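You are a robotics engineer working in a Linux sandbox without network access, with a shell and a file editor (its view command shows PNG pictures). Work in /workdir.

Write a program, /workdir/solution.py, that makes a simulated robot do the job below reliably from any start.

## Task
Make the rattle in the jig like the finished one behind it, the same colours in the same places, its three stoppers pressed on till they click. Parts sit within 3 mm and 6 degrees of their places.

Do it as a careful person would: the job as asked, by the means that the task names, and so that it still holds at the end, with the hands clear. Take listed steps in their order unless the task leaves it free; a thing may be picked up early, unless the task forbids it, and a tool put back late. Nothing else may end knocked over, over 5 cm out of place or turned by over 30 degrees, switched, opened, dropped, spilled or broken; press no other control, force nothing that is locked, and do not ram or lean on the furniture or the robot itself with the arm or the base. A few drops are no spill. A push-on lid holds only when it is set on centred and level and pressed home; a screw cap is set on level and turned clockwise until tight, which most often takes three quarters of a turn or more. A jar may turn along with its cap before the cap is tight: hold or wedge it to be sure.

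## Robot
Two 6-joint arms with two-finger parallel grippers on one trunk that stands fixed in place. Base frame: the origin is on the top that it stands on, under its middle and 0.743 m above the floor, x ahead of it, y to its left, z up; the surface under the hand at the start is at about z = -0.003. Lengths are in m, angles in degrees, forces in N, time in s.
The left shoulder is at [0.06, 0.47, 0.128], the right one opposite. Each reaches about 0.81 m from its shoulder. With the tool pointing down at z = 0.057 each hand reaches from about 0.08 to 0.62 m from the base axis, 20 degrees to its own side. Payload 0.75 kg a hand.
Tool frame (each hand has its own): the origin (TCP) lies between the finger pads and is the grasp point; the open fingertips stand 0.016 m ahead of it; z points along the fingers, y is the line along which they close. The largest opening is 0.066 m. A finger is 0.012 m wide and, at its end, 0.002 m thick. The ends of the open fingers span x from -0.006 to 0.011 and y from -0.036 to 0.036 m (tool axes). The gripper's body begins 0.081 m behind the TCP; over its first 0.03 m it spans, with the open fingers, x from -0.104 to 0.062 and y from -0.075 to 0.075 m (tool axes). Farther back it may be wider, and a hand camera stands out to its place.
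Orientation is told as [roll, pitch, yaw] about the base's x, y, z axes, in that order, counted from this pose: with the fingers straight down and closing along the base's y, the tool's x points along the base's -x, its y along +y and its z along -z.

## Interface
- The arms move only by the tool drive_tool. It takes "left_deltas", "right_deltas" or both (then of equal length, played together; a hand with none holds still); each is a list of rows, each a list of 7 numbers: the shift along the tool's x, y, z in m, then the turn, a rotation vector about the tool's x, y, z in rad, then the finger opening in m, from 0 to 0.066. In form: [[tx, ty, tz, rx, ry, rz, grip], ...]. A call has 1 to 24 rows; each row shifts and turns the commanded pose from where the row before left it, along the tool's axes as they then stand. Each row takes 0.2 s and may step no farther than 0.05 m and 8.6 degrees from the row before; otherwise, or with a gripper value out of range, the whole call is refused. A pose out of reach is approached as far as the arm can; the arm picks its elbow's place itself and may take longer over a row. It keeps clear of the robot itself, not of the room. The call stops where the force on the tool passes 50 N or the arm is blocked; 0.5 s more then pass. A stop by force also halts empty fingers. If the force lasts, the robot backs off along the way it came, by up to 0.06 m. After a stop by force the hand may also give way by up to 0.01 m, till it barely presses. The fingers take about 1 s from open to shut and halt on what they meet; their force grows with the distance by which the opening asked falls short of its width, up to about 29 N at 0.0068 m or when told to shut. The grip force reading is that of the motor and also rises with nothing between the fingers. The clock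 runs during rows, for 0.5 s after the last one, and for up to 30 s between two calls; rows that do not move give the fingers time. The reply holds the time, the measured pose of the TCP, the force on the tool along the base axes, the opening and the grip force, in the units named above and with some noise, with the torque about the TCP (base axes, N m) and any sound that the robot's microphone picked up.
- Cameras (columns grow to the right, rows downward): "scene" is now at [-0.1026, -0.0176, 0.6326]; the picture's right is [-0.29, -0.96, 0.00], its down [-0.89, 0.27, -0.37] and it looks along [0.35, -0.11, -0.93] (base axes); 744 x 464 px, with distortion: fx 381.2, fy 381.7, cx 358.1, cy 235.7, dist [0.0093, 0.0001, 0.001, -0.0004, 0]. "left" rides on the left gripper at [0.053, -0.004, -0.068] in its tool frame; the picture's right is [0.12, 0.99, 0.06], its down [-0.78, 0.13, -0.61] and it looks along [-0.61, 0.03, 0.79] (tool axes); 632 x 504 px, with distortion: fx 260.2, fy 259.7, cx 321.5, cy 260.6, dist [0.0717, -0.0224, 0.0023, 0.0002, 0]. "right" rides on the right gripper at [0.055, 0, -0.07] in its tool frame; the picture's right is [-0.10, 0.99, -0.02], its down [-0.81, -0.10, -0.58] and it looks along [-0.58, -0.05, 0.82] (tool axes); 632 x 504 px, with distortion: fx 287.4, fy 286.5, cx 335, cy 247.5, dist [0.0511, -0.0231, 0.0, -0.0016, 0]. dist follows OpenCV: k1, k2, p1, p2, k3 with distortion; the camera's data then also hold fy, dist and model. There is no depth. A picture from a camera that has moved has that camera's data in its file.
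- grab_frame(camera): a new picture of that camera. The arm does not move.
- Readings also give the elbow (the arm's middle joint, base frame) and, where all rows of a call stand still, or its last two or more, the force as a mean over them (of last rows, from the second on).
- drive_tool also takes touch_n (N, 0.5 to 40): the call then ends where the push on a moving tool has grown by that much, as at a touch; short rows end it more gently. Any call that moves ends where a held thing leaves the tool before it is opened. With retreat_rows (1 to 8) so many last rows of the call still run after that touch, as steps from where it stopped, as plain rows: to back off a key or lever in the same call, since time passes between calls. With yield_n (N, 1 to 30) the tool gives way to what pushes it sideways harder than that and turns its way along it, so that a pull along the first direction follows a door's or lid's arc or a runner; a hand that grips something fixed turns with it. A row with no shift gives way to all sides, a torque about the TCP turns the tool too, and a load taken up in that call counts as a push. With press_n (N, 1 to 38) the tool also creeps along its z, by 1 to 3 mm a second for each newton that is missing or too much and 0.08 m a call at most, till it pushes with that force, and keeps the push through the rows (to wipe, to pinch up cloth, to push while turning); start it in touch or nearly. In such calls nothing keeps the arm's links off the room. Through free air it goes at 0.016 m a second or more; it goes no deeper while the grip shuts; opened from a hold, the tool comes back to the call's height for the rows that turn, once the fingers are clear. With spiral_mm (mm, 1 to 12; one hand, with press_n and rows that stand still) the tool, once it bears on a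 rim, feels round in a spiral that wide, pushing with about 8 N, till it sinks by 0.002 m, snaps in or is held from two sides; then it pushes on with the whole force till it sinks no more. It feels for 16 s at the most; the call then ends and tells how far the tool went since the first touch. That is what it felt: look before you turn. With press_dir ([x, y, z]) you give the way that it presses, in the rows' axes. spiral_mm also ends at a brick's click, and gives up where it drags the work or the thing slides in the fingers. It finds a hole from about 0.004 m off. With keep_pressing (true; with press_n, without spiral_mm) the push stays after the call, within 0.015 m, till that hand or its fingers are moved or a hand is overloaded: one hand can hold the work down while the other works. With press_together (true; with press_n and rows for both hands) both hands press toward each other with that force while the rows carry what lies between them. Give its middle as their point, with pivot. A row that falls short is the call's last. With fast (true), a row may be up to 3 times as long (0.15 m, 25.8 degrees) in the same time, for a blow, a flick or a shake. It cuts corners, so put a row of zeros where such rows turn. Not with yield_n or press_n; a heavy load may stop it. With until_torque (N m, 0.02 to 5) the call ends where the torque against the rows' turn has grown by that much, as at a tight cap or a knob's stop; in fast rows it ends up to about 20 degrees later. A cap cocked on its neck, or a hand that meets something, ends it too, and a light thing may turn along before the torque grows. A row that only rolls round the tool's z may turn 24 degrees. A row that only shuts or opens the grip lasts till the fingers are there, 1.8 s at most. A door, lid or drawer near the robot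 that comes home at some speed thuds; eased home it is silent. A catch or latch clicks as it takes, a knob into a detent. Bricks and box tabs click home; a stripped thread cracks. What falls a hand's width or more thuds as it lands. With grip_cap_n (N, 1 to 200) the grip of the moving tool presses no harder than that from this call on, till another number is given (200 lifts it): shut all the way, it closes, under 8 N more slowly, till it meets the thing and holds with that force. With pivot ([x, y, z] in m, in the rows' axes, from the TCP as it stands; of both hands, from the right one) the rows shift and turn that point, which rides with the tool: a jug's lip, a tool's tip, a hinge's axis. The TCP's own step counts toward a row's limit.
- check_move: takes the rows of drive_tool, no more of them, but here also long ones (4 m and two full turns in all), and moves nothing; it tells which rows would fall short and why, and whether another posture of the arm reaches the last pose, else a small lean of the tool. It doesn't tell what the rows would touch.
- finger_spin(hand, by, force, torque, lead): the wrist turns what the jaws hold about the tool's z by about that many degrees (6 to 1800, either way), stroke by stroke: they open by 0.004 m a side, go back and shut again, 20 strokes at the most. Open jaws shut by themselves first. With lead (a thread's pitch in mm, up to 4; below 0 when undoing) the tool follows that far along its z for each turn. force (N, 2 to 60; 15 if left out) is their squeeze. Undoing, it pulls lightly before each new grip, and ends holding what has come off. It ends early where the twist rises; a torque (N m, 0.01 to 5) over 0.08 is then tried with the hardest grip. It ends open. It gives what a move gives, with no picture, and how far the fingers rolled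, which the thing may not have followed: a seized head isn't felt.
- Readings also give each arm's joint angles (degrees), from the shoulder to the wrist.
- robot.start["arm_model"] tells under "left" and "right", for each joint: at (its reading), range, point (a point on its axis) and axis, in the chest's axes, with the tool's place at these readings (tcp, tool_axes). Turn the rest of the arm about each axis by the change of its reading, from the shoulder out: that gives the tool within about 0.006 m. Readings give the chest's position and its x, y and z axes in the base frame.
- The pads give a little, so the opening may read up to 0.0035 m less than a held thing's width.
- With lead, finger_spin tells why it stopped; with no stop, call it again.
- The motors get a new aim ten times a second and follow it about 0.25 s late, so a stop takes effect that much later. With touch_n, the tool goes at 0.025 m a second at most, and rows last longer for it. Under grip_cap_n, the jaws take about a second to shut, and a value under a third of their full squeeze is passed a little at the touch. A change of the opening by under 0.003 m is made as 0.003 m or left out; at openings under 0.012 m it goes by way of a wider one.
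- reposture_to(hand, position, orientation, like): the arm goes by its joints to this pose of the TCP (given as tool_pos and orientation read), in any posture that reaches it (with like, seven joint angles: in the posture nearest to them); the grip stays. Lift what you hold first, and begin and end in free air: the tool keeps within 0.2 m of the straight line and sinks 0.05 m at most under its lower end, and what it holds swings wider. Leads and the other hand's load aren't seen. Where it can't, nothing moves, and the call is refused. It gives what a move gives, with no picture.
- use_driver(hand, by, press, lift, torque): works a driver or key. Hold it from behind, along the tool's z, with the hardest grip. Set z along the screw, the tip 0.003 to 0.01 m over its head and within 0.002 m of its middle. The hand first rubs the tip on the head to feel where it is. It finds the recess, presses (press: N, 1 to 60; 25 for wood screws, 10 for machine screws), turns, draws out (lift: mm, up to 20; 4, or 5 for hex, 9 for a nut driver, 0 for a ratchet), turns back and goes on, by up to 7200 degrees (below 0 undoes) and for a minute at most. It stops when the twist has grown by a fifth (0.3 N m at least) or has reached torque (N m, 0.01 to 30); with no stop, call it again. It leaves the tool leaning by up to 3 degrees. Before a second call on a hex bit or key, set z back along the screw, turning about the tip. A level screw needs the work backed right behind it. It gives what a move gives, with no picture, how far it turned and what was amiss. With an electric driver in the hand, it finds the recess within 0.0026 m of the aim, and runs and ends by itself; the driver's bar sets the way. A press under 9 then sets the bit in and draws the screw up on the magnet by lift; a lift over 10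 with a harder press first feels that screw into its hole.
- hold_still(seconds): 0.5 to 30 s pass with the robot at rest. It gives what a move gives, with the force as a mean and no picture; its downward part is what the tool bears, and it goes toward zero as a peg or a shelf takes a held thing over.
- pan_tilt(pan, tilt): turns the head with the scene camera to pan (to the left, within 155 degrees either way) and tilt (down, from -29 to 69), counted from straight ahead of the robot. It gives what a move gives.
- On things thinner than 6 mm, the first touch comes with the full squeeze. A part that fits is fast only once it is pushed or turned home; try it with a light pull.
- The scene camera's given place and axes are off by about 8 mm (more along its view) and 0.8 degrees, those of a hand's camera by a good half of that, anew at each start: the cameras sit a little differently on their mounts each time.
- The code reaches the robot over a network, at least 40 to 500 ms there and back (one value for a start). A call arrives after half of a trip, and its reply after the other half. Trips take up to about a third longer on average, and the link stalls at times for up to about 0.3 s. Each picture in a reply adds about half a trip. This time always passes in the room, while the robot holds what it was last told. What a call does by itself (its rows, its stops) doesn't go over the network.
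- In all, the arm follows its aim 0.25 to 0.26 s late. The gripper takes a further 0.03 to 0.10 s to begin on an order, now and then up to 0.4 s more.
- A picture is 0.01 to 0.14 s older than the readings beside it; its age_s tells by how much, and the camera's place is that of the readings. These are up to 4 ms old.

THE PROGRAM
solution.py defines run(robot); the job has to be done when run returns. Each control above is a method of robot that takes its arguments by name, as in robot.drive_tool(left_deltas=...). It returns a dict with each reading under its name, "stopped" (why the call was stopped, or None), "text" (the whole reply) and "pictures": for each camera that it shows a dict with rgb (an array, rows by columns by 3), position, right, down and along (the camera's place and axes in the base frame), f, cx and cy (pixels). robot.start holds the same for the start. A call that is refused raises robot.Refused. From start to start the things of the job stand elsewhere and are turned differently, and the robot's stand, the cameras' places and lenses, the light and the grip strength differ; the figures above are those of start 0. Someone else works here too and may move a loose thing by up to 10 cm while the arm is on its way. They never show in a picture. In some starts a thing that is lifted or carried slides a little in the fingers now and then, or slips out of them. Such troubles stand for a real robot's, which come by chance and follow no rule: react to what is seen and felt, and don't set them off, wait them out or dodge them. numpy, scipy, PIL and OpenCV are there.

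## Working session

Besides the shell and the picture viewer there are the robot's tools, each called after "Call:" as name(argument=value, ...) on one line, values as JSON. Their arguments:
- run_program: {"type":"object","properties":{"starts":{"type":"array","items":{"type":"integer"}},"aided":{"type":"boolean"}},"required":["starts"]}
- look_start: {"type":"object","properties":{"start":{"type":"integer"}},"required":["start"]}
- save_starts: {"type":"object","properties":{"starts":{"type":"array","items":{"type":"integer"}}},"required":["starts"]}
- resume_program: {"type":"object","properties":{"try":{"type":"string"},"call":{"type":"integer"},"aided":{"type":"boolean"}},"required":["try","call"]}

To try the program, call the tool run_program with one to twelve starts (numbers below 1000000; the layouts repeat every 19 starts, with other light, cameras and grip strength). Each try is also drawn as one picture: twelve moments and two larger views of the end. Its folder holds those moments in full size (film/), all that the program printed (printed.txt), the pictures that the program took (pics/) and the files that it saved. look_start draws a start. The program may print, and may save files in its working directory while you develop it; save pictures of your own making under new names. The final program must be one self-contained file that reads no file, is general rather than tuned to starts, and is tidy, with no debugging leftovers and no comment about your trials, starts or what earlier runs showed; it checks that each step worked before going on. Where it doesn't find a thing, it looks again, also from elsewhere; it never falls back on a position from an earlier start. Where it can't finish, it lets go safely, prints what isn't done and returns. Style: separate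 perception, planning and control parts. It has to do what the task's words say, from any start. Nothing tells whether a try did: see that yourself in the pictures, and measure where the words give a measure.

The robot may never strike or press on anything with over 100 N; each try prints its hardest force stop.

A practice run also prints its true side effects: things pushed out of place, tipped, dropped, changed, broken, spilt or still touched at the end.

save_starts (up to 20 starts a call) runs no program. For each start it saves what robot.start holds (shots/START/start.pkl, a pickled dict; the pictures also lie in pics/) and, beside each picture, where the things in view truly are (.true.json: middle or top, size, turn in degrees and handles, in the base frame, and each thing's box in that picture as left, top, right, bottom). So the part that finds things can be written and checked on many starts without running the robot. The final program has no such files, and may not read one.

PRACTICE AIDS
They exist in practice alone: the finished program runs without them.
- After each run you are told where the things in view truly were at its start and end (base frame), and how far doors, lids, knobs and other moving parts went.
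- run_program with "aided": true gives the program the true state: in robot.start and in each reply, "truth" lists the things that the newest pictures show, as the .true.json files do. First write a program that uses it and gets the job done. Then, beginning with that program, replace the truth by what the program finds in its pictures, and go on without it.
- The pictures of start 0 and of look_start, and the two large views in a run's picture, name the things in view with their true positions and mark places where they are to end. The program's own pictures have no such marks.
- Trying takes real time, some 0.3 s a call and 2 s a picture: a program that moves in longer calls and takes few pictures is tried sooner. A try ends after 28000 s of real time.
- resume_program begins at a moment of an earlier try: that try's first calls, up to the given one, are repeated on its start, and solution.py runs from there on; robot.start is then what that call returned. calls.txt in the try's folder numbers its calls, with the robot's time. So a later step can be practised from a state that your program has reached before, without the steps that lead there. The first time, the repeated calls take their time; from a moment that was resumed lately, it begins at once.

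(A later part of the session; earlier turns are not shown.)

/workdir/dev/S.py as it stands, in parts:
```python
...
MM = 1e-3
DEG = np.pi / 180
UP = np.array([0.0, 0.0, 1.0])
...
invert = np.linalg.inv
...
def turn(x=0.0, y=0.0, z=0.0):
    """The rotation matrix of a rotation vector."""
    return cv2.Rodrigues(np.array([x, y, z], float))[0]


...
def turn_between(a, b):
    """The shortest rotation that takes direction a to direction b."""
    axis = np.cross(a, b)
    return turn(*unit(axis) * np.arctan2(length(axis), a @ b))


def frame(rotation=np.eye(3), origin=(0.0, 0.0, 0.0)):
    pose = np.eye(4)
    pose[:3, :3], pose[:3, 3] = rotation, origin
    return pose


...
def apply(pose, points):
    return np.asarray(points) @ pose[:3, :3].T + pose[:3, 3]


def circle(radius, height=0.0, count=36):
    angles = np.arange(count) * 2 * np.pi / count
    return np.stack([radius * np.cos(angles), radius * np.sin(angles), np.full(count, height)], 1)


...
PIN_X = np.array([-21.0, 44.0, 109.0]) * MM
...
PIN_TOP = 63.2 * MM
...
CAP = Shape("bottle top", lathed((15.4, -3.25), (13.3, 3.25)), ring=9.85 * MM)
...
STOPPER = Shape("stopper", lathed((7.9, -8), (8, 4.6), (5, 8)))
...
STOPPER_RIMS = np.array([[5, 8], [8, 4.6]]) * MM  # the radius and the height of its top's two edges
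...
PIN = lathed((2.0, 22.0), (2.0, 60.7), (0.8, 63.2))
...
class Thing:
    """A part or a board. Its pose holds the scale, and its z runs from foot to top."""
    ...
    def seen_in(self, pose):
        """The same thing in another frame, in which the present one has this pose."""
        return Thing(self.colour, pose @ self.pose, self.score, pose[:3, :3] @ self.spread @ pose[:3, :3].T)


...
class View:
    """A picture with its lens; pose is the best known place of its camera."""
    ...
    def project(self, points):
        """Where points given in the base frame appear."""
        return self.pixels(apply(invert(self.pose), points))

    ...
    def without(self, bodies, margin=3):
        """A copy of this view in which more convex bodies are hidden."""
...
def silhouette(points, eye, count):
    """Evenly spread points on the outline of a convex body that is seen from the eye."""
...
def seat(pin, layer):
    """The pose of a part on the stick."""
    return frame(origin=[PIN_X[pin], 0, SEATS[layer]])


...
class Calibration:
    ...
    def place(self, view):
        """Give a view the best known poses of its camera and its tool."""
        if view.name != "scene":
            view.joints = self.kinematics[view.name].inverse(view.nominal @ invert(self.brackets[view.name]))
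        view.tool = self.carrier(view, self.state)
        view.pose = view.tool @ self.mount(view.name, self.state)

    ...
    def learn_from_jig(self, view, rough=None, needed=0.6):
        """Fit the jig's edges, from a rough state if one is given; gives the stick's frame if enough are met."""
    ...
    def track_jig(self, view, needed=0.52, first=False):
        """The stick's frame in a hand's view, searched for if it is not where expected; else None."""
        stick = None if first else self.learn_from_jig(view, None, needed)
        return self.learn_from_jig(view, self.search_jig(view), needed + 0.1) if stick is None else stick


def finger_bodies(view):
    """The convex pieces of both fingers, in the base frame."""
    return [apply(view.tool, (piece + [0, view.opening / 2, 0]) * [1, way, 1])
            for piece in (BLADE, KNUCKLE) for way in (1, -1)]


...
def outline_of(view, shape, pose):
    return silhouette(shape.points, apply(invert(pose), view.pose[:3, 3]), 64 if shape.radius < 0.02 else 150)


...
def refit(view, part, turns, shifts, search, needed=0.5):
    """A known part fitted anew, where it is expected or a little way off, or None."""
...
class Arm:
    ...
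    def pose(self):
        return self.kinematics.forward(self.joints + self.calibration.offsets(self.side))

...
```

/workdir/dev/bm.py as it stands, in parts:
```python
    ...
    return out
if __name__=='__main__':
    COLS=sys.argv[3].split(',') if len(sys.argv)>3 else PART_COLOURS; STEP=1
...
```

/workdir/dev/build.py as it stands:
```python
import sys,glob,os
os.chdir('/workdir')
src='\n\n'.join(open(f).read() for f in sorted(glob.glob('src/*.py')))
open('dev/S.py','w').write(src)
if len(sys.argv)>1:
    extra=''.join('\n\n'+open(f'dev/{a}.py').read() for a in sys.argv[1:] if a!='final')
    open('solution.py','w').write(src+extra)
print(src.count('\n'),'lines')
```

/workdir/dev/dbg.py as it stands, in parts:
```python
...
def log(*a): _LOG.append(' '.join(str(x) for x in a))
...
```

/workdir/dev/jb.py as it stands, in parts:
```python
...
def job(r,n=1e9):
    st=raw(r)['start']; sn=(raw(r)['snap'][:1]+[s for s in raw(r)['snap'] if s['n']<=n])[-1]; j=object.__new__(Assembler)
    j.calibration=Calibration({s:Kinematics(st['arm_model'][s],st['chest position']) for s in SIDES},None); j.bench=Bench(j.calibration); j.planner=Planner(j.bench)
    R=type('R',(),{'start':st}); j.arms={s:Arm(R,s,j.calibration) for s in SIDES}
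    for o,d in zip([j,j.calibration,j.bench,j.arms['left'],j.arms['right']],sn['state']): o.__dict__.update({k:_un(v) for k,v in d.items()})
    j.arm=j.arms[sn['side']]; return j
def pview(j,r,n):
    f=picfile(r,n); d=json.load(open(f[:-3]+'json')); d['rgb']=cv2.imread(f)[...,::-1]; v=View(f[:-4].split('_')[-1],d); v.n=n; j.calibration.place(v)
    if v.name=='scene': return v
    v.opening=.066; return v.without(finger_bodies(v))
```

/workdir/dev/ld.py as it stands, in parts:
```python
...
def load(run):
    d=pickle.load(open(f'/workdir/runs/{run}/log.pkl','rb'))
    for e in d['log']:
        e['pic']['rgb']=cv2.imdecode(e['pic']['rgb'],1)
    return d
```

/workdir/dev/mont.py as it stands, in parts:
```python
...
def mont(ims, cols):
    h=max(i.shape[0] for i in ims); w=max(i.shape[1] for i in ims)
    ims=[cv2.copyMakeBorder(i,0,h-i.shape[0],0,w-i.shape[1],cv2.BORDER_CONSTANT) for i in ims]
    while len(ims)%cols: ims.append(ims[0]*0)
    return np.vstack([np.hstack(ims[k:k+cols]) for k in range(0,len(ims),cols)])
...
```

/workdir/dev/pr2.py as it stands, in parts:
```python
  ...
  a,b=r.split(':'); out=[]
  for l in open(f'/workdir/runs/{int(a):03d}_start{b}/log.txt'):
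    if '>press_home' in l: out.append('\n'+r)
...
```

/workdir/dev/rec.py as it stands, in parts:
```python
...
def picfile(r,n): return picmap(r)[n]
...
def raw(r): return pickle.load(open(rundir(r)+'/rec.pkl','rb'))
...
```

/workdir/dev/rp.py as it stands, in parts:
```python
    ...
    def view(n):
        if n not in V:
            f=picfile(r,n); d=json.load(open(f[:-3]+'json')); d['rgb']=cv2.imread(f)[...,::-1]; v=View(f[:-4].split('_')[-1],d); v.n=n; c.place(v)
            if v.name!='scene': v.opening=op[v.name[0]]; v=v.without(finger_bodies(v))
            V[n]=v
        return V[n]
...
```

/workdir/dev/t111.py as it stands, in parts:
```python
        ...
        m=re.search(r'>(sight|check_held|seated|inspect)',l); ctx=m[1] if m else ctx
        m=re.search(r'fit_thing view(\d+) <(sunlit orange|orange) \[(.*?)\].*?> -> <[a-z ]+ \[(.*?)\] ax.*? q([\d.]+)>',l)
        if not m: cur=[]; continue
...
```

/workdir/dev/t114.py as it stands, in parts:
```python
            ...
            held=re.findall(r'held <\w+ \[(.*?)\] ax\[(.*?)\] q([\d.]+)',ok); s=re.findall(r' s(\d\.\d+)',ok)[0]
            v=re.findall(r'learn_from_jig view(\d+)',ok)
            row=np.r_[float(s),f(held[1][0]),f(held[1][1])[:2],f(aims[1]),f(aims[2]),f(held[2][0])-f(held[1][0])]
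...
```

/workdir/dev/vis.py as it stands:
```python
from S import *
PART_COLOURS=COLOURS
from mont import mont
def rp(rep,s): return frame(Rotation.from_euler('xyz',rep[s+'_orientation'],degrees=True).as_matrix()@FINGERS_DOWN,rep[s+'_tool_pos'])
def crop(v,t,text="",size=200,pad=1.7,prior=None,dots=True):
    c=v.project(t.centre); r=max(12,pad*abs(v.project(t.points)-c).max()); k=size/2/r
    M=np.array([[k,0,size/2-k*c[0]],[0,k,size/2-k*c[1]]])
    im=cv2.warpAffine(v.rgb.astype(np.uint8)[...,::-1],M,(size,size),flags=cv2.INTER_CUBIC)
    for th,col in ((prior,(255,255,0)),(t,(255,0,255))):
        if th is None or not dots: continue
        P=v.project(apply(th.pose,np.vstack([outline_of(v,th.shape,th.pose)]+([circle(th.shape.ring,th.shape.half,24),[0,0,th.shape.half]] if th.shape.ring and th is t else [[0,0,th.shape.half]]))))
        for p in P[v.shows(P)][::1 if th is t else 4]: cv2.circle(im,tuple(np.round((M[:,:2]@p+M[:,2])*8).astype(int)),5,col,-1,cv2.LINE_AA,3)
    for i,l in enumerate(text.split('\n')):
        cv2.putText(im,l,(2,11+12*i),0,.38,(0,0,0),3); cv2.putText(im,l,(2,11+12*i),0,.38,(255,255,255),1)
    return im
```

```bash
cd /workdir/dev; cat jb.py | head -60; cat ../src/32_jig.py
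```

```text
# job(RUN,n): Assembler restored from the last snapshot before call n; pview(job,RUN,n): placed view
from rec import *
import json
def _un(x):
    if isinstance(x,tuple) and len(x)==5 and isinstance(x[0],str) and x[0]=='THING': return Thing(*x[1:])
    return type(x)(map(_un,x)) if isinstance(x,(list,tuple)) else x
def job(r,n=1e9):
    st=raw(r)['start']; sn=(raw(r)['snap'][:1]+[s for s in raw(r)['snap'] if s['n']<=n])[-1]; j=object.__new__(Assembler)
    j.calibration=Calibration({s:Kinematics(st['arm_model'][s],st['chest position']) for s in SIDES},None); j.bench=Bench(j.calibration); j.planner=Planner(j.bench)
    R=type('R',(),{'start':st}); j.arms={s:Arm(R,s,j.calibration) for s in SIDES}
    for o,d in zip([j,j.calibration,j.bench,j.arms['left'],j.arms['right']],sn['state']): o.__dict__.update({k:_un(v) for k,v in d.items()})
    j.arm=j.arms[sn['side']]; return j
def pview(j,r,n):
    f=picfile(r,n); d=json.load(open(f[:-3]+'json')); d['rgb']=cv2.imread(f)[...,::-1]; v=View(f[:-4].split('_')[-1],d); v.n=n; j.calibration.place(v)
    if v.name=='scene': return v
    v.opening=.066; return v.without(finger_bodies(v))
# ======================================================================================
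# Perception: the jig, the boards and the calibration of arms and cameras
# ======================================================================================

JIG_BOXES = np.concatenate([[PLATE], RAILS, STICK, PINS])
JIG_WARMTH = np.array([0] + [1] * 6 + [0] * 3 + [-1])  # the last entry is the table
FIRST_PIN, SCREW = 7, -2


def first_hit(boxes, eye, points):
    """The box that each ray from the eye meets first (-1: none), and at what share of its way."""
    shares = (boxes - eye) / (points - eye + 1e-12)[:, None, None]
    enter, leave = shares.min(2).max(-1), shares.max(2).min(-1)
    enter = np.where((enter < leave) & (enter > 0), enter, np.inf)
    return np.where(np.isfinite(enter.min(1)), enter.argmin(1), -1), enter.min(1)


def seat(pin, layer):
    """The pose of a part on the stick."""
    return frame(origin=[PIN_X[pin], 0, SEATS[layer]])


def stack_bodies(pose, filled):
    """The parts on a stick that holds so many on each pin, as convex bodies."""
    return [apply(pose @ seat(pin, layer), LAYERS[layer].points * 1.08)
            for pin, count in enumerate(filled) for layer in range(count)]


def jig_outline(eye, focal, filled):
    """The points of the jig's outline seen from the eye: tangents, outward ways, owners, signs."""
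    pieces = []
    for owner, box in enumerate(JIG_BOXES[:5]):
        for axis, side, level in itertools.product((0, 1), repeat=3):
            along = np.arange(box[0, axis] + 2 * MM, box[1, axis] - MM, 4 * MM)
            points = np.tile([box[side, 0], box[side, 1], box[level, 2]], (len(along), 1))
            points[:, axis] = along
            pieces.append((points, np.eye(3)[axis], np.eye(3)[1 - axis] * (2 * side - 1) + UP * (2 * level - 1), owner))
    for number, x in enumerate(PIN_X):
        loop = silhouette(PIN + [x, 0, 0], eye, 50)
        bare = loop[:, 2] > np.r_[PADDLE_TOP, SEATS + [shape.half for shape in LAYERS]][filled[number]] + 3 * MM
        pieces.append((loop[bare], unit(np.roll(loop, 1, 0) - np.roll(loop, -1, 0))[bare],
                       (loop - loop.mean(0))[bare], FIRST_PIN + number))
    ring = circle(1.0, count=10)
    pieces += [(screw + SCREW_RADIUS * ring, np.cross(UP, ring), ring, SCREW) for screw in SCREWS]
    points, tangents, outward = (np.vstack([np.broadcast_to(piece[k], piece[0].shape) for piece in pieces])
                                 for k in range(3))
    owners = np.concatenate([np.full(len(piece[0]), piece[3]) for piece in pieces])

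    across = unit(np.cross(tangents, points - eye))
    outward = across * np.sign((across * outward).sum(1))[:, None]
    pixel = outward * length(points - eye)[:, None] / focal
    inside, beside, outside = (first_hit(JIG_BOXES, eye, points + k * pixel)[0] for k in (-1.5, 0.5, 3))
    signs = np.sign(JIG_WARMTH[inside] - JIG_WARMTH[outside])
    clean = (inside == owners) & (signs != 0) & (JIG_WARMTH[beside] == JIG_WARMTH[outside])
    seen = np.where(owners == SCREW, first_hit(JIG_BOXES, eye, points)[1] > 0.99, clean | (owners >= FIRST_PIN))
    seen &= (length(pixel) < 1.1 * MM) | ((owners >= 0) & (owners < FIRST_PIN))
    return points[seen], tangents[seen], outward[seen], owners[seen], signs[seen]


def relief(boxes, levels, step):
    """A grid of points on top of some boxes and on the table around them, and how warm each should look."""
    points = plane_grid(*abs(boxes[..., :2]).max((0, 1)) + 0.016, step)
    pattern = np.full(points.shape[:2], -0.7, np.float32)
    for box, level in zip(boxes, levels):
        covered = ((points >= box[0]) & (points <= box[1]))[..., :2].all(-1)
        pattern[covered], points[covered, 2] = level, box[1, 2]
    return points, cv2.GaussianBlur(pattern, (0, 0), 0.8)


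def match_from_above(view, boxes, levels, around, span, turns):
    """Find a flat pattern of warm and cool boxes near a pose: how well it matches, and its pose."""
    step = 4 * MM
    points, pattern = relief(boxes, levels, step)
    warm = cv2.GaussianBlur(warmth(view.rgb), (0, 0), 0.8)
    warm[view.hidden > 0] = np.percentile(warm, 30)
    grid = plane_grid(*points[-1, -1, :2] + span, step, boxes[0, 1, 2])
    best = (-1.0, around)
    for angle in turns:
        pose = around @ frame(turn(z=angle))
        scores = cv2.matchTemplate(view.sample(view.project(apply(pose, grid)), warm), pattern, cv2.TM_CCOEFF_NORMED)
        _, score, _, place = cv2.minMaxLoc(scores)
        if score > best[0]:
            offset = (np.array(place) - (np.array(scores.shape[::-1]) - 1) / 2) * step
            best = (score, pose @ frame(origin=[*offset, 0]))
    return best


class Calibration:
    """A Gaussian estimate of the joints' offsets, the cameras' mounts and the jig's pose and scale."""

    JOINTS = {"left": slice(0, 6), "right": slice(6, 12)}
    MOUNT = {"left": slice(12, 18), "right": slice(18, 24), "scene": slice(24, 30)}
    JIG = slice(30, 35)
    WOBBLE = slice(35, 41)  # what the model leaves unexplained in one picture
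    PLAY = slice(41, 44)  # the stick's shift and turn between the rails

    def __init__(self, kinematics, brackets):
        self.kinematics, self.brackets = kinematics, brackets
        joints = np.radians([2.5, 0.7, 0.7, 5.0, 2.5, 3.5])
        mount = [0.8 * DEG] * 3 + [3 * MM, 3 * MM, 6 * MM]
        head = [0.8 * DEG] * 3 + [6 * MM, 6 * MM, 12 * MM]
        self.state = np.r_[np.zeros(30), 0.3, 0.0, -4 * MM, 0.0, 1.0]
        self.covariance = np.diag(np.r_[joints, joints, mount, mount, head, 0.3, 0.3, 5 * MM, 1.0, 0.05] ** 2)
        self.play = np.zeros(3)
        self.filled = [0, 0, 0]  # how many parts are on each pin

    @property
    def scale(self):
        return self.state[34]

    @property
    def table(self):
        return self.state[32]

    def offsets(self, side):
        return self.state[self.JOINTS[side]]

    def jig(self, values=None):
        """The jig's frame, with its scale."""
        x, y, z, yaw, scale = (self.state if values is None else values)[self.JIG]
        return frame(turn(z=yaw) * scale, [x, y, z])

    def stick(self, play=None):
        """The stick's frame within the jig's."""
        x, y, angle = self.play if play is None else play
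        return frame(turn(z=angle), [x, y - angle * PIN_X[1], 0])

    def mount(self, name, values):
        return self.brackets.get(name, np.eye(4)) @ twist(values[self.MOUNT[name]])

    def carrier(self, view, values):
        """The true pose of the tool or the head that carries a camera."""
        if view.name == "scene":
            return view.nominal
        return self.kinematics[view.name].forward(view.joints + values[self.JOINTS[view.name]])

    def place(self, view):
        """Give a view the best known poses of its camera and its tool."""
        if view.name != "scene":
            view.joints = self.kinematics[view.name].inverse(view.nominal @ invert(self.brackets[view.name]))
        view.tool = self.carrier(view, self.state)
        view.pose = view.tool @ self.mount(view.name, self.state)

    def learn_from_fingers(self, views):
        """Correct a hand camera's mount by the open fingers' outline, which alone stays sharp in the views' mean."""
        view = views[0].without([])
        view.rgb, opening = np.mean([one.rgb for one in views], 0), np.mean([one.opening for one in views])
        edges = [(TIP_FRONT, TIP_BACK - TIP_FRONT, [0, -1, 1], 10), (TIP_BACK, 0.04 * BACK_EDGE, [-1, -1, 0], 20),
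                 (TIP_OUTER, 0.018 * OUTER_EDGE, [1, 0, 1], 16)]
        finger = np.concatenate([[(start + [0, opening / 2, 0] + share * way, way, out)
                                  for share in np.linspace(0.12, 0.88, count)] for start, way, out, count in edges])
        points, tangents, outward = np.concatenate([finger, finger * [1, -1, 1]]).transpose(1, 0, 2)

        def to_pixels(values, some):
            return view.pixels(apply(invert(self.mount(view.name, values)), some))

        def measure(values, reach):
            found, drop = find_edges(view, to_pixels(values, points), normals, reach, lambda c: -brightness(c))
            return len(points), lambda v: ((to_pixels(v, points) - found) * normals).sum(1)[drop > 0.1]

        normals = outward_normals(lambda some: to_pixels(self.state, some), points, tangents, outward)
        fit = fit_outline(measure, self.state, self.state, self.covariance, (14, 7, 4, 3))
        if fit.quality > 0.75:
            self.state, self.covariance = fit.values, fit.covariance
        return fit.quality > 0.75

    def learn_from_jig(self, view, rough=None, needed=0.6):
        """Fit the jig's edges, from a rough state if one is given; gives the stick's frame if enough are met."""
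        wobble = [0.15 * DEG] * 3 + [0.5 * MM] * 3 if view.name != "scene" else [0.2 * DEG] * 3 + [3 * MM] * 3
        mean = np.r_[self.state, np.zeros(6), self.play]
        covariance = block_diag(self.covariance, np.diag(np.r_[wobble, 0.4 * MM, 0.4 * MM, 0.2 * DEG] ** 2))

        def seen_from_camera(values):
            camera = self.carrier(view, values) @ twist(values[self.WOBBLE]) @ self.mount(view.name, values)
            return invert(camera) @ self.jig(values)

        def measure(values, reach):
            pose = seen_from_camera(values)
            outline = jig_outline(invert(pose)[:3, 3], view.focal[0], self.filled)
            pixels = view.pixels(apply(pose, outline[0]))
            uncovered = view.without(stack_bodies(view.pose @ pose, self.filled)).shows(pixels)
            shown = np.where(outline[3] >= FIRST_PIN, view.shows(pixels), uncovered)
            if shown.sum() < 40:
                return 0, None
            points, tangents, outward, owners, signs = (column[shown] for column in outline)
            normals = outward_normals(lambda some: view.pixels(apply(pose, some)), points, tangents, outward)
            pins, screws = (owners >= FIRST_PIN)[:, None], (owners == SCREW)[:, None]

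            def to_pixels(v):
                moved = np.where(pins, apply(self.stick(v[self.PLAY]), points), points)
                return view.pixels(apply(seen_from_camera(v), moved))

            def inwardness(colours):
                steel = -length(chroma(colours)) - 0.3 * glare(colours)
                wood = warmth(colours) + 0.2 * glare(colours) * (owners > 0)[:, None]
                return np.select([pins, screws], [steel, 0.4 * brightness(colours)], signs[:, None] * wood)

            found, drop = find_edges(view, to_pixels(values), normals, reach, inwardness, 0.15 * pins)
            return len(points), lambda v: ((to_pixels(v) - found) * normals).sum(1)[drop > 0.04]

        if rough is None:
            fit = fit_outline(measure, mean, mean, covariance, (4, 3, 2) if view.name == "scene" else (10, 6, 4, 3))
        else:
            fit = fit_outline(measure, np.r_[rough, mean[35:]], mean, covariance, (24, 16, 10, 6, 4, 3))
        if fit.quality < needed or fit.matched < 50:
            return None
        self.state, self.covariance, self.play = fit.values[:35], fit.covariance[:35, :35], fit.values[self.PLAY]
        self.place(view)
        return view.pose @ seen_from_camera(fit.values) @ self.stick()

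    def find_jig(self, view, needed):
        """Search the head camera's whole picture for the jig."""
        score, pose = match_from_above(view, JIG_BOXES[:7], JIG_WARMTH, frame(origin=[0.25, 0.0, self.table]),
                                       0.4, np.arange(0, 360, 4) * DEG)
        if score < 0.6:
            return False
        self.state[[30, 31, 33]] = *pose[:2, 3], heading(pose[:, 0])
        return self.learn_from_jig(view, None, needed) is not None

    def search_jig(self, view):
        """A likely state in which the jig's wood lies on warm pixels, found by ever finer random steps."""
        points, pattern = relief(JIG_BOXES[:7], JIG_WARMTH, 6 * MM)
        warm = cv2.GaussianBlur(warmth(view.rgb), (0, 0), 2.0)

        def to_pixels(values):
            camera = self.carrier(view, values) @ self.mount(view.name, values)
            return view.pixels(apply(invert(camera) @ self.jig(values), points.reshape(-1, 3)))

        best, dice = self.state, np.random.default_rng(0)
        for spread in np.geomspace(1.3, 0.1, 12):
            states = np.vstack([best, dice.multivariate_normal(best, spread ** 2 * self.covariance, 120)])
            pixels = np.array([to_pixels(values) for values in states])
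            seen, meant = (np.ma.array(levels, mask=~view.shows(pixels)).anom(1).filled(0)
                           for levels in np.broadcast_arrays(view.sample(pixels, warm), pattern.ravel()))
            best = states[((seen * meant).sum(1) / (length(seen) + 0.1) / (length(meant) + 3)).argmax()]
        return best

    def track_jig(self, view, needed=0.52, first=False):
        """The stick's frame in a hand's view, searched for if it is not where expected; else None."""
        stick = None if first else self.learn_from_jig(view, None, needed)
        return self.learn_from_jig(view, self.search_jig(view), needed + 0.1) if stick is None else stick


def finger_bodies(view):
    """The convex pieces of both fingers, in the base frame."""
    return [apply(view.tool, (piece + [0, view.opening / 2, 0]) * [1, way, 1])
            for piece in (BLADE, KNUCKLE) for way in (1, -1)]
```

```bash
cd /workdir/dev; python3 build.py >/dev/null; cat > t116.py <<'E'
from jb import *
import sys
np.set_printoptions(precision=2,suppress=True)
r=sys.argv[1]; pin=int(sys.argv[2]); ims=[]
for a in sys.argv[3:]:
    n=int(a.split('@')[0]); j=job(r,n); v=pview(j,r,n); v0=v
    if '@' in a:
        f=picfile(r,n); d=json.load(open(f[:-3]+'json')); d['rgb']=cv2.imread(f)[...,::-1]; v=View(f[:-4].split('_')[-1],d); j.calibration.place(v); v.opening=.0164; v=v.without(finger_bodies(v))
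        held=Thing('orange',frame(turn(y=np.pi)*j.calibration.scale,np.array(eval(a.split('@')[1]))/1e3))
        p=refit(v,held.seen_in(v.tool),4*DEG,.7*MM,6*MM); held=p.seen_in(invert(v.tool)); print(n,held.centre*1e3,held.axis*57.3,p.score); v=v.without([p.points])
    st=j.calibration.track_jig(v)
    tip=apply(st,[PIN_X[pin],0,PIN_TOP]); c=v.project(tip); Z=6; H=50
    im=cv2.resize(cv2.getRectSubPix(cv2.imread(picfile(r,n)),(2*H,2*H),tuple(map(float,c))),None,fx=Z,fy=Z,interpolation=cv2.INTER_CUBIC)
    def dots(P,col):
        for q in v.project(P): cv2.circle(im,tuple(np.round((q-c+H)*Z-.5).astype(int).tolist()),1,col,-1)
    dots(apply(st,silhouette(PIN+[PIN_X[pin],0,0],apply(invert(st),v.pose[:3,3]),60)),(255,0,255)); dots(tip[None],(0,0,255))
    dots(apply(st@seat(pin,2),circle(CAP.ring,CAP.half,32)),(255,0,0))
    if '@' in a:
        p=held.seen_in(v.tool); dots(apply(p.pose,outline_of(v,STOPPER,p.pose)),(0,255,0))
        for rr in STOPPER_RIMS: dots(apply(p.pose,circle(*rr,32)),(255,255,0))
    print(n,tip*1e3,j.calibration.play*[1e3,1e3,57.3])
    cv2.putText(im,str(n),(5,20),0,.6,(255,0,255),2); ims.append(im)
cv2.imwrite('v.png',mont(ims,3))
E
python3 t116.py 62:188 2 738 741 760@2.3,-.1,9.8 763@2.3,-.1,9.8 690@2.4,-.4,9.5 766@2.9,-.3,8.2
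```

```text
738 [ 305.01 -213.1    62.6 ] [0.68 1.59 0.5 ]
741 [ 305.64 -213.45   62.28] [0.89 2.26 0.69]
760 [ 2.39 -0.1   9.81] [ -0.37  -0.16 -57.3 ] 0.8666666666666667
760 [ 304.83 -213.7    62.19] [0.91 1.61 0.51]
763 [ 2.39 -0.06  9.82] [ -0.31  -0.41 -57.3 ] 0.9333333333333333
763 [ 305.73 -213.58   62.29] [0.85 2.09 0.64]
690 [ 2.35 -0.19  9.46] [ -0.32  -0.36 -57.3 ] 0.9333333333333333
690 [ 305.03 -213.9    62.13] [1.15 1.33 0.43]
766 [ 3.14 -0.27  7.86] [ -3.28   0.35 -57.21] 0.8333333333333334
766 [ 305.73 -213.6    62.52] [0.87 2.07 0.64]
```

View /workdir/dev/v.png

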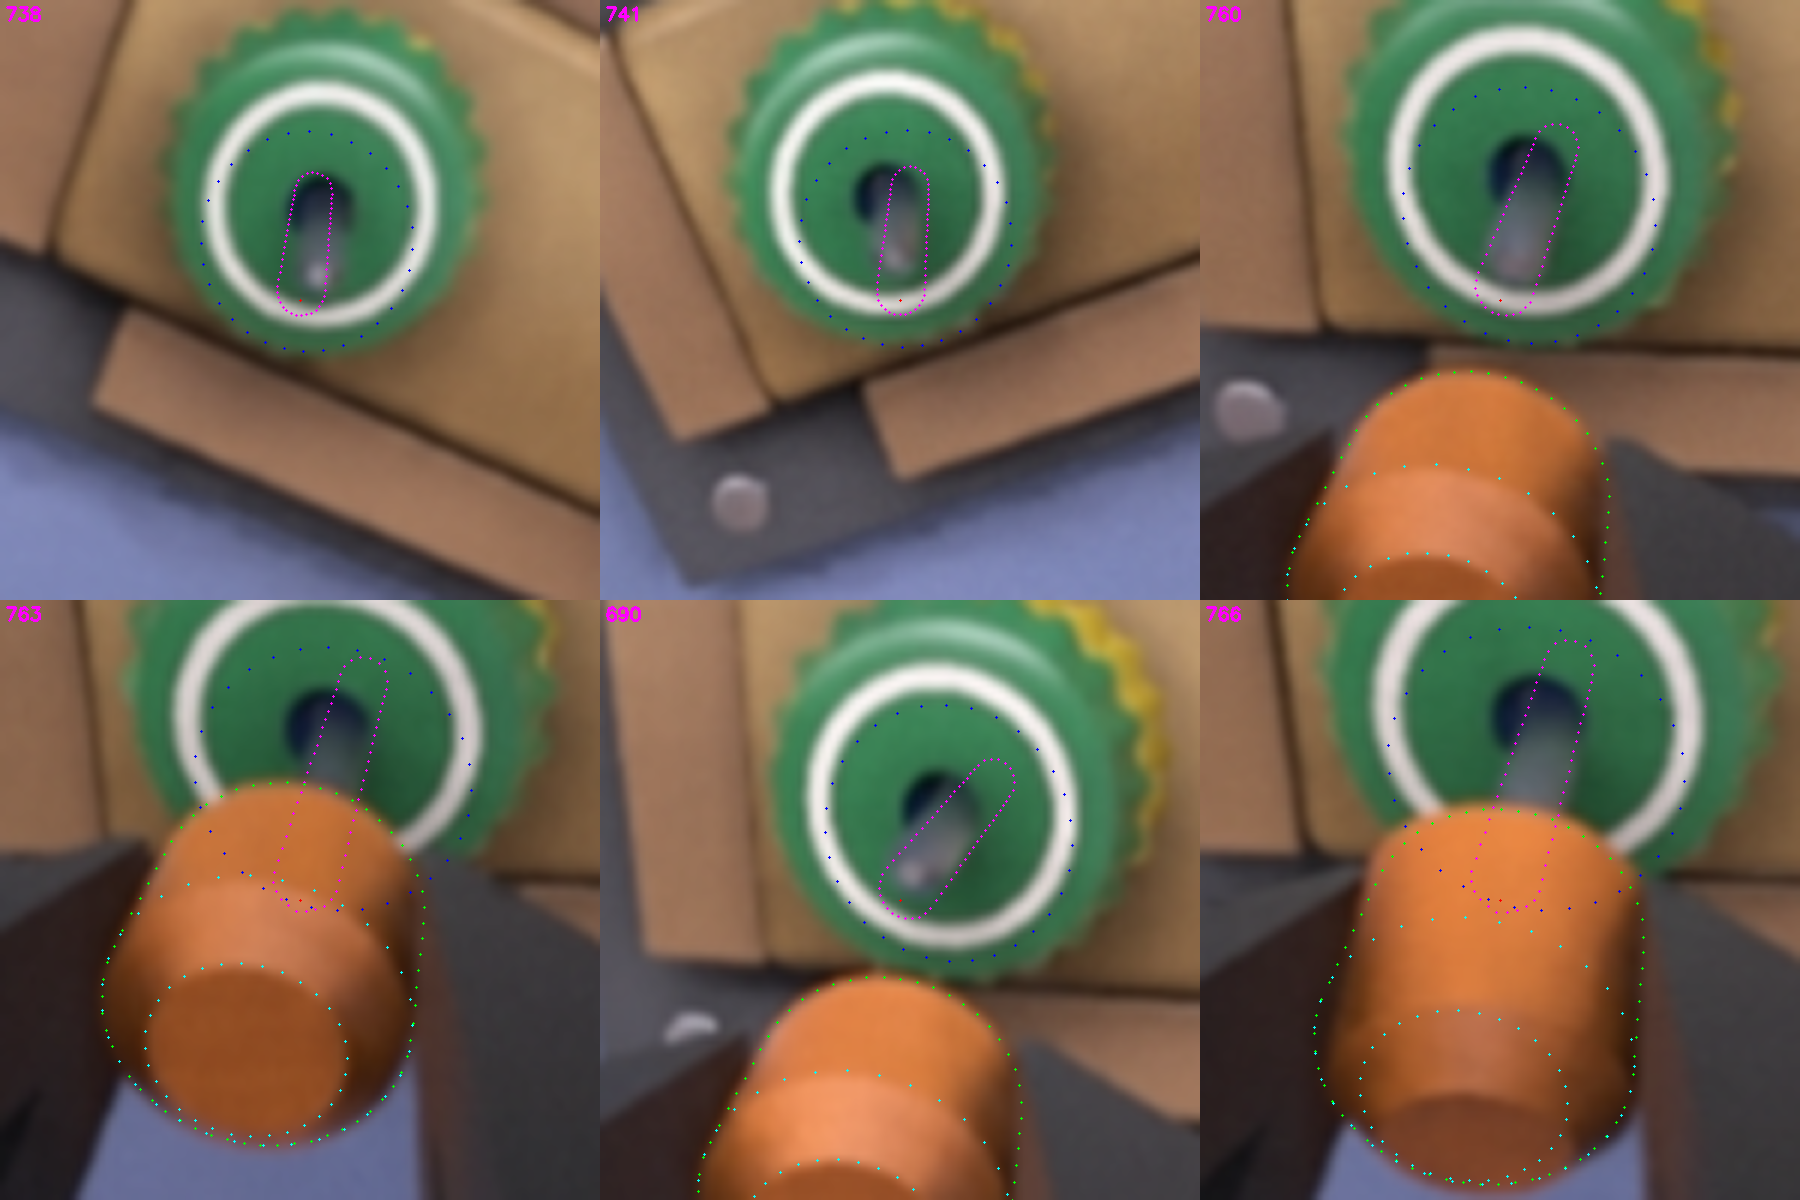

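```bash
cd /workdir/dev; cat > t117.py <<'E'
# play estimates at the aims, by layer
import sys,re,glob,collections,numpy as np
np.set_printoptions(precision=2,suppress=True,linewidth=200)
f=lambda s:np.array(s.split(),float); A=collections.defaultdict(list)
for r in sys.argv[1].split(','):
  for d in sorted(glob.glob(f'/workdir/runs/{int(r):03d}_start*')):
    try: L=open(d+'/log.txt').read()
    except: continue
    first=L.split('>mount')[0]; w=[f(x)[3:] for x in re.findall(r'wob\[(.*?)\]',first)]; A['cal']+=w
    filled=[0,0,0]; line=[]
    for seg in L.split('>thread')[1:]:
        ok=re.split(r'>seated|!! ',seg)[0]; pin=int(seg.split()[0])
        w=[f(x)[3:] for x in re.findall(r'wob\[(.*?)\]',ok)]
        if len(w)>1:
            A[filled[pin]].append(w[1]); line.append(w[1][1]+np.radians(w[1][2])*65*(pin-1))
        filled[pin]+='seated -> True' in seg
    print(d[-12:],np.round(line,1))
for k,v in A.items(): v=np.array(v); print(k,len(v),v.mean(0),v.std(0),abs(v).max(0))
E
python3 t117.py 59,60,61,62; sed -n '/^def find_edges/,/^def find_ridges/p;/^def find_ridges/,/^def /p;/^def fit_outline/,$p' ../src/30_views.py
```

```text
059_start156 [-0.3 -0.1  0.1  0.1 -0.2  0.1  0.4 -0.2 -0.3  0.1  0.   0.2]
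059_start165 [ 0.   0.1  0.9 -0.4  0.2  0.6 -0.2  0.1  0.4  0.5 -0.   0.5]
059_start166 [-0.5  0.4  0.6  0.5  0.3  0.9 -0.9  0.1  0.4  0.3  0.1  0.3]
059_start167 [ 0.2  0.3  0.4  0.2  0.3  0.3  0.1  0.   0.2  0.3  0.3 -0. ]
059_start169 [-0.4  0.5  0.6  0.2  0.3 -0.3 -0.3  0.1  0.1  0.1  0.1 -0. ]
059_start170 [0.4 0.3 0.4 0.6 0.3 0.4 0.3 0.1 0.1 0.3 0.1 0. ]
059_start177 [ 0.3  0.1  0.3  1.1  0.3  0.  -0.2  0.  -0.1  0.3 -0.1  0.3]
059_start323 [ 0.2  0.2  0.5  1.5  0.1  0.3 -0.3 -0.1  0.4  0.2  0.   0.4]
060_start171 [-0.   0.2  0.3]
060_start172 [ 0.1  0.5  0.8  0.3  0.2  0.6 -0.1  0.3  0.2  0.9  0.3  0.4]
060_start173 [-0.3  0.2  0.5  0.1  0.2  0.4 -0.1  0.2  0.3 -0.1  0.1  0.2]
060_start174 [-0.5  0.6  0.5 -0.1  0.2  0.2  0.1  0.3  0.3  0.2  0.3  0.2]
060_start175 [ 0.2  0.   0.2  0.3  0.2 -0.   0.1 -0.1  0.   0.6  0.4  0.2]
060_start176 [-0.4  0.2  0.5 -0.2  0.   0.5 -0.   0.   0.4  0.1 -0.1  0.2]
060_start178 [ 0.3  0.1  0.1  0.7  0.  -0.2  0.9  0.1 -0.3  0.3  0.2  0.3]
060_start179 [-0.   0.2  0.2 -0.   0.1  0.4 -0.8  0.3  0.5 -0.   0.   0.2]
061_start171 [ 0.1  0.4  0.2  1.5  0.4  0.   0.1  0.   0.  -0.1  0.1 -0.1]
061_start180 [ 0.3  0.8  1.  -0.1  0.5  0.7 -0.2  0.1  0.1  0.2  0.6  0.5]
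061_start182 [-0.1  0.5  1.1  0.4  0.3  0.2 -0.7  0.3  0.5 -0.   0.3  0.5]
061_start183 [ 0.   0.1  0.5  0.3  0.1  0.2 -0.4  0.1  0.2 -0.   0.1  0.5]
061_start184 [0.1 0.1 1.  1.  0.1 0.7 0.1 0.  0.4 0.1 0.2 0.4]
061_start185 [-0.2  0.1  0.7 -0.   0.1  0.2 -0.7 -0.   0.7  0.1  0.1  0.3]
061_start186 [-0.2  0.1  0.4 -0.2  0.2 -0.   0.2  0.   0.2  0.3 -0.   0.1]
061_start187 [-0.2 -0.3  0.1  0.3  0.   0.1  0.3 -0.2  0.3  0.4 -0.1 -0. ]
062_start188 [ 0.2  0.6  0.6  0.5  0.4  0.7  0.2  0.3  0.5  0.2  0.3  0.4 -0. ]
062_start189 [ 0.5  0.2  0.1  0.6  0.3  0.2 -0.1  0.1  0.1  0.6  0.1  0.1]
062_start190 [-0.  -0.1  0.2  1.  -0.1  0.6 -0.1  0.   0.1 -0.1  0.   0.3]
062_start191 [ 0.6  0.3  0.6  0.4  0.1  0.1  0.2  0.2  0.9  0.8 -0.1  0.2]
062_start192 [ 0.2  0.2  0.3  0.2 -0.   0.2  0.1  0.1  0.2  0.3  0.2  0.3]
062_start193 [-0.   0.4  0.9 -0.3  0.2  0.5  0.1  0.1  0.6  0.3  0.2  0.3]
062_start194 [ 0.   0.2 -0.  -0.2 -0.  -0.   0.1 -0.3  0.3  0.7  0.3 -1. ]
062_start195 [ 0.1  0.2  0.3 -0.   0.   0.5  0.4  0.1 -0.   0.3  0.1  0.1]
cal 403 [0.01 0.04 0.01 0.13 0.13 0.  ] [0.24 0.31 0.61 0.34 0.26 0.08] [1.9 2.6 5.8 0.9 1.4 0.4]
0 96 [0.18 0.18 0.14 0.12 0.28 0.01] [0.26 0.24 0.23 0.39 0.27 0.09] [0.7 1.2 0.7 1.2 0.9 0.4]
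1 93 [ 0.11  0.2  -0.02  0.17  0.52 -0.05] [0.18 0.18 0.28 0.55 0.47 0.15] [0.6 0.8 0.9 1.3 1.4 0.6]
2 93 [ 0.1   0.05  0.12 -0.04  0.79  0.05] [0.18 0.15 0.24 0.62 0.41 0.14] [0.4 0.4 0.8 1.2 1.3 0.4]
3 94 [ 0.07  0.15 -0.05 -0.02  0.71  0.01] [0.19 0.14 0.22 0.66 0.52 0.21] [0.6 0.6 0.9 1.3 1.6 0.6]
def find_edges(view, pixels, normals, reach, inwardness, any_step=0.0):
    """Search along each normal for the step from inside to outside: its place and its strength."""
    colours = profiles(view, pixels, normals, reach + 3)
    level, logs = (uniform_filter1d(values, 3, 1) for values in (inwardness(colours), tones(colours)))
    drop = level[:, 1:-5] - level[:, 5:-1] + any_step * length(logs[:, 2:-4] - logs[:, 4:-2])
    best = (drop * np.exp(-0.35 * np.linspace(-1, 1, 2 * reach + 1) ** 2)).argmax(1)
    rows = np.arange(len(best))
    slope = length(colours[:, 2:] - colours[:, :-2])
    peak = best + 1 + slope[rows[:, None], best[:, None] + [1, 2, 3]].argmax(1)
    return pixels + normals * (summit(slope, peak) - reach - 2)[:, None], drop[rows, best]


def find_ridges(view, pixels, normals, reach):
def find_ridges(view, pixels, normals, reach):
    """Search along each normal for a thin white line: its place and its strength, which is NaN in full glare."""
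    colours = profiles(view, pixels, normals, reach + 4)
    level, brightest = uniform_filter1d(colours.min(-1), 3, 1), np.median(colours.max(-1), 1)
    ridge = level[:, 3:-3] - (level[:, :-6] + level[:, 6:]) / 2
    peak = 1 + ridge[:, 1:-1].argmax(1)
    before, top, after = (level[np.arange(len(peak)), peak + k] for k in (0, 3, 6))
    beside = np.maximum(before, after)
    short_of_white = np.where(brightest > 215, brightest, 255) - beside
    strength = np.where(short_of_white > 20, (top - beside) / (np.clip(short_of_white, 0, beside) + 30), np.nan)
    return pixels + normals * (summit(ridge, peak) - reach - 1)[:, None], strength


def solve(residuals, values, mean, covariance, tolerance, rounds=3):
def fit_outline(measure, values, mean, covariance, reaches):
    """Fit a model to edges that are sought ever closer to it.

    measure(values, reach) gives the number of edge points sought and a function that tells, for
    any values, by how many pixels the model misses those that were found.
    """
    fit = Fit(values, covariance)
    for reach in reaches:
        tried, residuals = measure(fit.values, reach)
        if tried < 8:
            return Fit(values, covariance)
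        best, spread = solve(residuals, fit.values, mean, covariance, max(0.6, reach / 4), rounds=2)
        fit = Fit(best, spread, int((abs(residuals(best)) < 1.0).sum()), tried)
    return fit
```

```bash
cd /workdir/dev; cat rec.py | head -30; cat > t118.py <<'E'
# replay jig fits through the mounts; after-entry miss of beads and stoppers in the jig's axes
from jb import *
import sys,re,glob,multiprocessing as mp,pickle
np.set_printoptions(precision=2,suppress=True,linewidth=200)
f=lambda s:np.array(s.split(),float)
def one(r):
    cv2.setNumThreads(1)
    a,b=r.split(':'); L=open(f'/workdir/runs/{int(a):03d}_start{b}/log.txt').read()
    n0=next(s['n'] for s in raw(r)['snap'] if s['name']=='mount'); j=job(r,n0); c=j.calibration
    out=[]; held=None; hv=-1; op=.066; pin=None; last=None; fv=None; rest=None; ms=[]; lost=0
    for l in L[L.index('>mount'):].split('\n'):
        l=l.strip()
        if m:=re.search(r' w[\d.]+>([\d.]+)/',l): op=float(m[1])/1e3
        if m:=re.match(r'>mount\s+(\w+) (\d)',l): col,pin=m[1],int(m[2]); ms=[]
        if m:=re.match(r'fit_thing view(\d+)',l): fv=int(m[1])
        if m:=re.match(r'held <(\w+) \[(.*?)\] ax\[(.*?)\]',l):
            held=Thing(m[1],frame(turn_between(-UP,f(m[3]))@turn(y=np.pi)*c.scale,f(m[2])/1e3)); hv=fv
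        if (m:=re.match(r'learn_from_jig view(\d+)',l)) and int(m[1])!=last:
            n=last=int(m[1]); p=picfile(r,n); d=json.load(open(p[:-3]+'json')); d['rgb']=cv2.imread(p)[...,::-1]; v=View(p[:-4].split('_')[-1],d); c.place(v)
            if v.name!='scene': v.opening=op; v=v.without(finger_bodies(v))
            if hv==n: v=v.without([held.seen_in(v.tool).points])
            elif v.name!='scene' and ' None ->' not in l: v=v.without([apply(j.bench.rest,CAP.points+UP*CAP.half)],10)
            st=c.learn_from_jig(v,None,.52); lost+=st is None and '-> None' not in l
            if st is not None and hv==n:
                h=held.seen_in(v.tool); mouth=h.centre+h.axis*h.half*(1 if h.shape is CAP else -1)
                ms.append(np.r_[(apply(invert(st),mouth)-[PIN_X[pin],0,PIN_TOP])*1e3,c.play[0]*1e3,(c.play[1]+c.play[2]*(PIN_X[pin]-PIN_X[1]))*1e3])
        if l.startswith('seated -> '):
            ok='True' in l
            if ms: out.append(np.r_[c.filled[pin],pin,ok,ms[-1],ms[-2][3:] if len(ms)>1 else ms[-1][3:]])
            c.filled[pin]+=ok
    return r,np.array(out),lost
if __name__=='__main__':
    rs=[x if ':' in x else None for x in sys.argv[1].split(',')]; rs=[x for x in rs if x]+[f"{x}:{d.split('start')[1]}" for x in sys.argv[1].split(',') if ':' not in x for d in sorted(glob.glob(f'/workdir/runs/{int(x):03d}_start*'))]
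    with mp.Pool(2) as P: res=P.map(one,rs,1)
    if len(sys.argv)>2:
        for r,o,lost in res: print(r,'playy',o[:,7].round(1),'missy',o[o[:,0]%2==1,4].round(1))
    A=np.vstack([o for r,o,l in res]); A=A[A[:,2]==1]; print('lost',sum(l for r,o,l in res))
    for k in range(4):
        B=A[A[:,0]==k]; print(k,len(B),'miss',B[:,3:6].mean(0),B[:,3:6].std(0),abs(B[:,3:5]).max(0),'play',B[:,6:8].mean(0),B[:,6:8].std(0),B[:,6:8].min(0),B[:,6:8].max(0),'before',B[:,8:].mean(0))
E
export OMP_NUM_THREADS=1 OPENBLAS_NUM_THREADS=1; time python3 t118.py 59,61,62 v
```

```text
from vis import *
import pickle,glob
def rundir(r):
    a,b=r.split(':'); return f'/workdir/runs/{int(a):03d}_start{b}'
_c={}
import functools
@functools.cache
def picmap(r):
    calls=[int(l.split()[0]) for l in open(rundir(r)+'/calls.txt') if 'grab_frame' in l]
    files=sorted((f for f in glob.glob(rundir(r)+'/pics/*.png') if '/000_' not in f),key=lambda f:int(f.split('/')[-1].split('_')[0]))
    calls=calls[-len(files):]
    return dict(zip(calls,files))
def picfile(r,n): return picmap(r)[n]
def mkview(r,d):
    v=object.__new__(View); v.__dict__.update(d); v.hidden=cv2.imdecode(d['hidden'],0); f=picfile(r,d['n'])
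    if f not in _c:
        if len(_c)>20: _c.clear()
        _c[f]=(cv2.imread(f)[...,::-1].astype(np.float32),{})
    v.rgb,v.cache=_c[f]; return v
def full(r,x):
    if isinstance(x,dict) and 'focal' in x: return mkview(r,x)
    if isinstance(x,tuple) and len(x) in (3,4) and isinstance(x[0],str): return Thing(*x)
    return x
@functools.cache
def raw(r): return pickle.load(open(rundir(r)+'/rec.pkl','rb'))
def recs(r,names=None,lo=0,hi=1e9):
    for e in raw(r)['rec']:
        if (names is None or e['name'] in names) and lo<=e['args'][0]['n']<=hi:
            yield dict(e,args=[full(r,x) for x in e['args']],out=full(r,e['out']))
def mkcal(r,pre):Traceback (most recent call last):
  File "/workdir/dev/t118.py", line 36, in <module>
    for r,o,lost in res: print(r,'playy',o[:,7].round(1),'missy',o[o[:,0]%2==1,4].round(1))
                                         ~^^^^^
IndexError: too many indices for array: array is 1-dimensional, but 2 were indexed

real	0m0.931s
user	0m0.759s
sys	0m0.255s
```

```bash
cd /workdir/dev; grep -n -m1 -A22 '>thread' ../runs/062_start189/log.txt | cut -c1-170; grep -m3 '>mount\|seated ' ../runs/062_start189/log.txt
```

```text
329: >thread  0
330-  >go  
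331-      travel bias*10 [ 0.8 -2.  -1.1  2.5 -0.4 -2.4]
332-    #109 t170 r n16 [267.2 -31.  106. ] [1.1, -1.4, -5.6] F [8.4, 18.9, 1.6] w22.1>28.4/10.3   
333-      miss [-0.8  1.   3.2] dq*10 [ 0.1 -3.5 -0.6  3.2 -0.4 -6.8] lag [-1.  -3.8  1.  -1.  -1.   1. ]
334-    #110 t172 r n2 [268.2 -32.6  91. ] [0.7, -1.7, -6.4] F [0.9, 5.5, 5.6] w22.1>28.4/10.7   
335-      miss [ 0.2 -0.5  1.2] dq*10 [ 0.  -2.4  1.8 -1.2 -0.8  2.2] lag [-1.   3.8  1.  -1.  -1.   1. ]
336-  go -> [272.6 -35.2  91.2]y-6t[1.5 0. ]  0.1s
337-  >aim  0
338-   >check_held 
339-    fit_thing view111 <red [268.7 -35.8  81.3] ax[-0.2 -0.1 57.3] q1.00> -> <red [268.7 -35.8  81.3] ax[-0.1 -0.2 57.3] q1.00> 77/77 sw0.28 0.0s
340-      held <red [ 4.4 -0.2 10.8] ax[ -1.6   0.1 -57.3] q1.00>
341-   check_held -> view111  0.1s
342-   >find_stick  view111
343-    learn_from_jig  view111 None -> [259.1 -54.9  -0.7]y-96t[-0.  0.] 366/475 wob[-0.   0.  -0.  -0.1  0.5  0.   0.2  0.4  0. ] tab-0.8 s0.949 0.1s
344-   find_stick -> [259.1 -54.9  -0.7]y-96t[-0.  0.]  0.1s
345-      aim-pose [ -7.6   0.4 -25.2]
346-  aim -> [265.1 -35.3  67.1]y-6t[1.6 0.1]  0.2s
347-    #112 t173 r n3 [260.2 -31.1  76.9] [0.8, -1.7, -6.6] F [3.5, 3.8, 5.5] w22.1>28.4/10.1   
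348-      miss [-0.4  1.3  0.1] dq*10 [ 0.9  1.2 -2.2  0.2  0.1  2.8] lag [ 1.   3.8  1.  -1.  -1.   1. ]
349-    #113 t174 r n1 [260.3 -32.2  69.1] [0.7, -1.7, -6.7] F [1.3, 4.5, 5.2] w22.1>28.4/10.8   
350-      miss [-0.3  0.2  0.3] dq*10 [ 0.4 -0.  -0.5 -0.1  0.6  3.4] lag [-1.   3.8  1.  -1.  -1.  -1. ]
351-  >aim  0
>mount  red 0
>mount  red 0
 >seated  red 0 0.35
```

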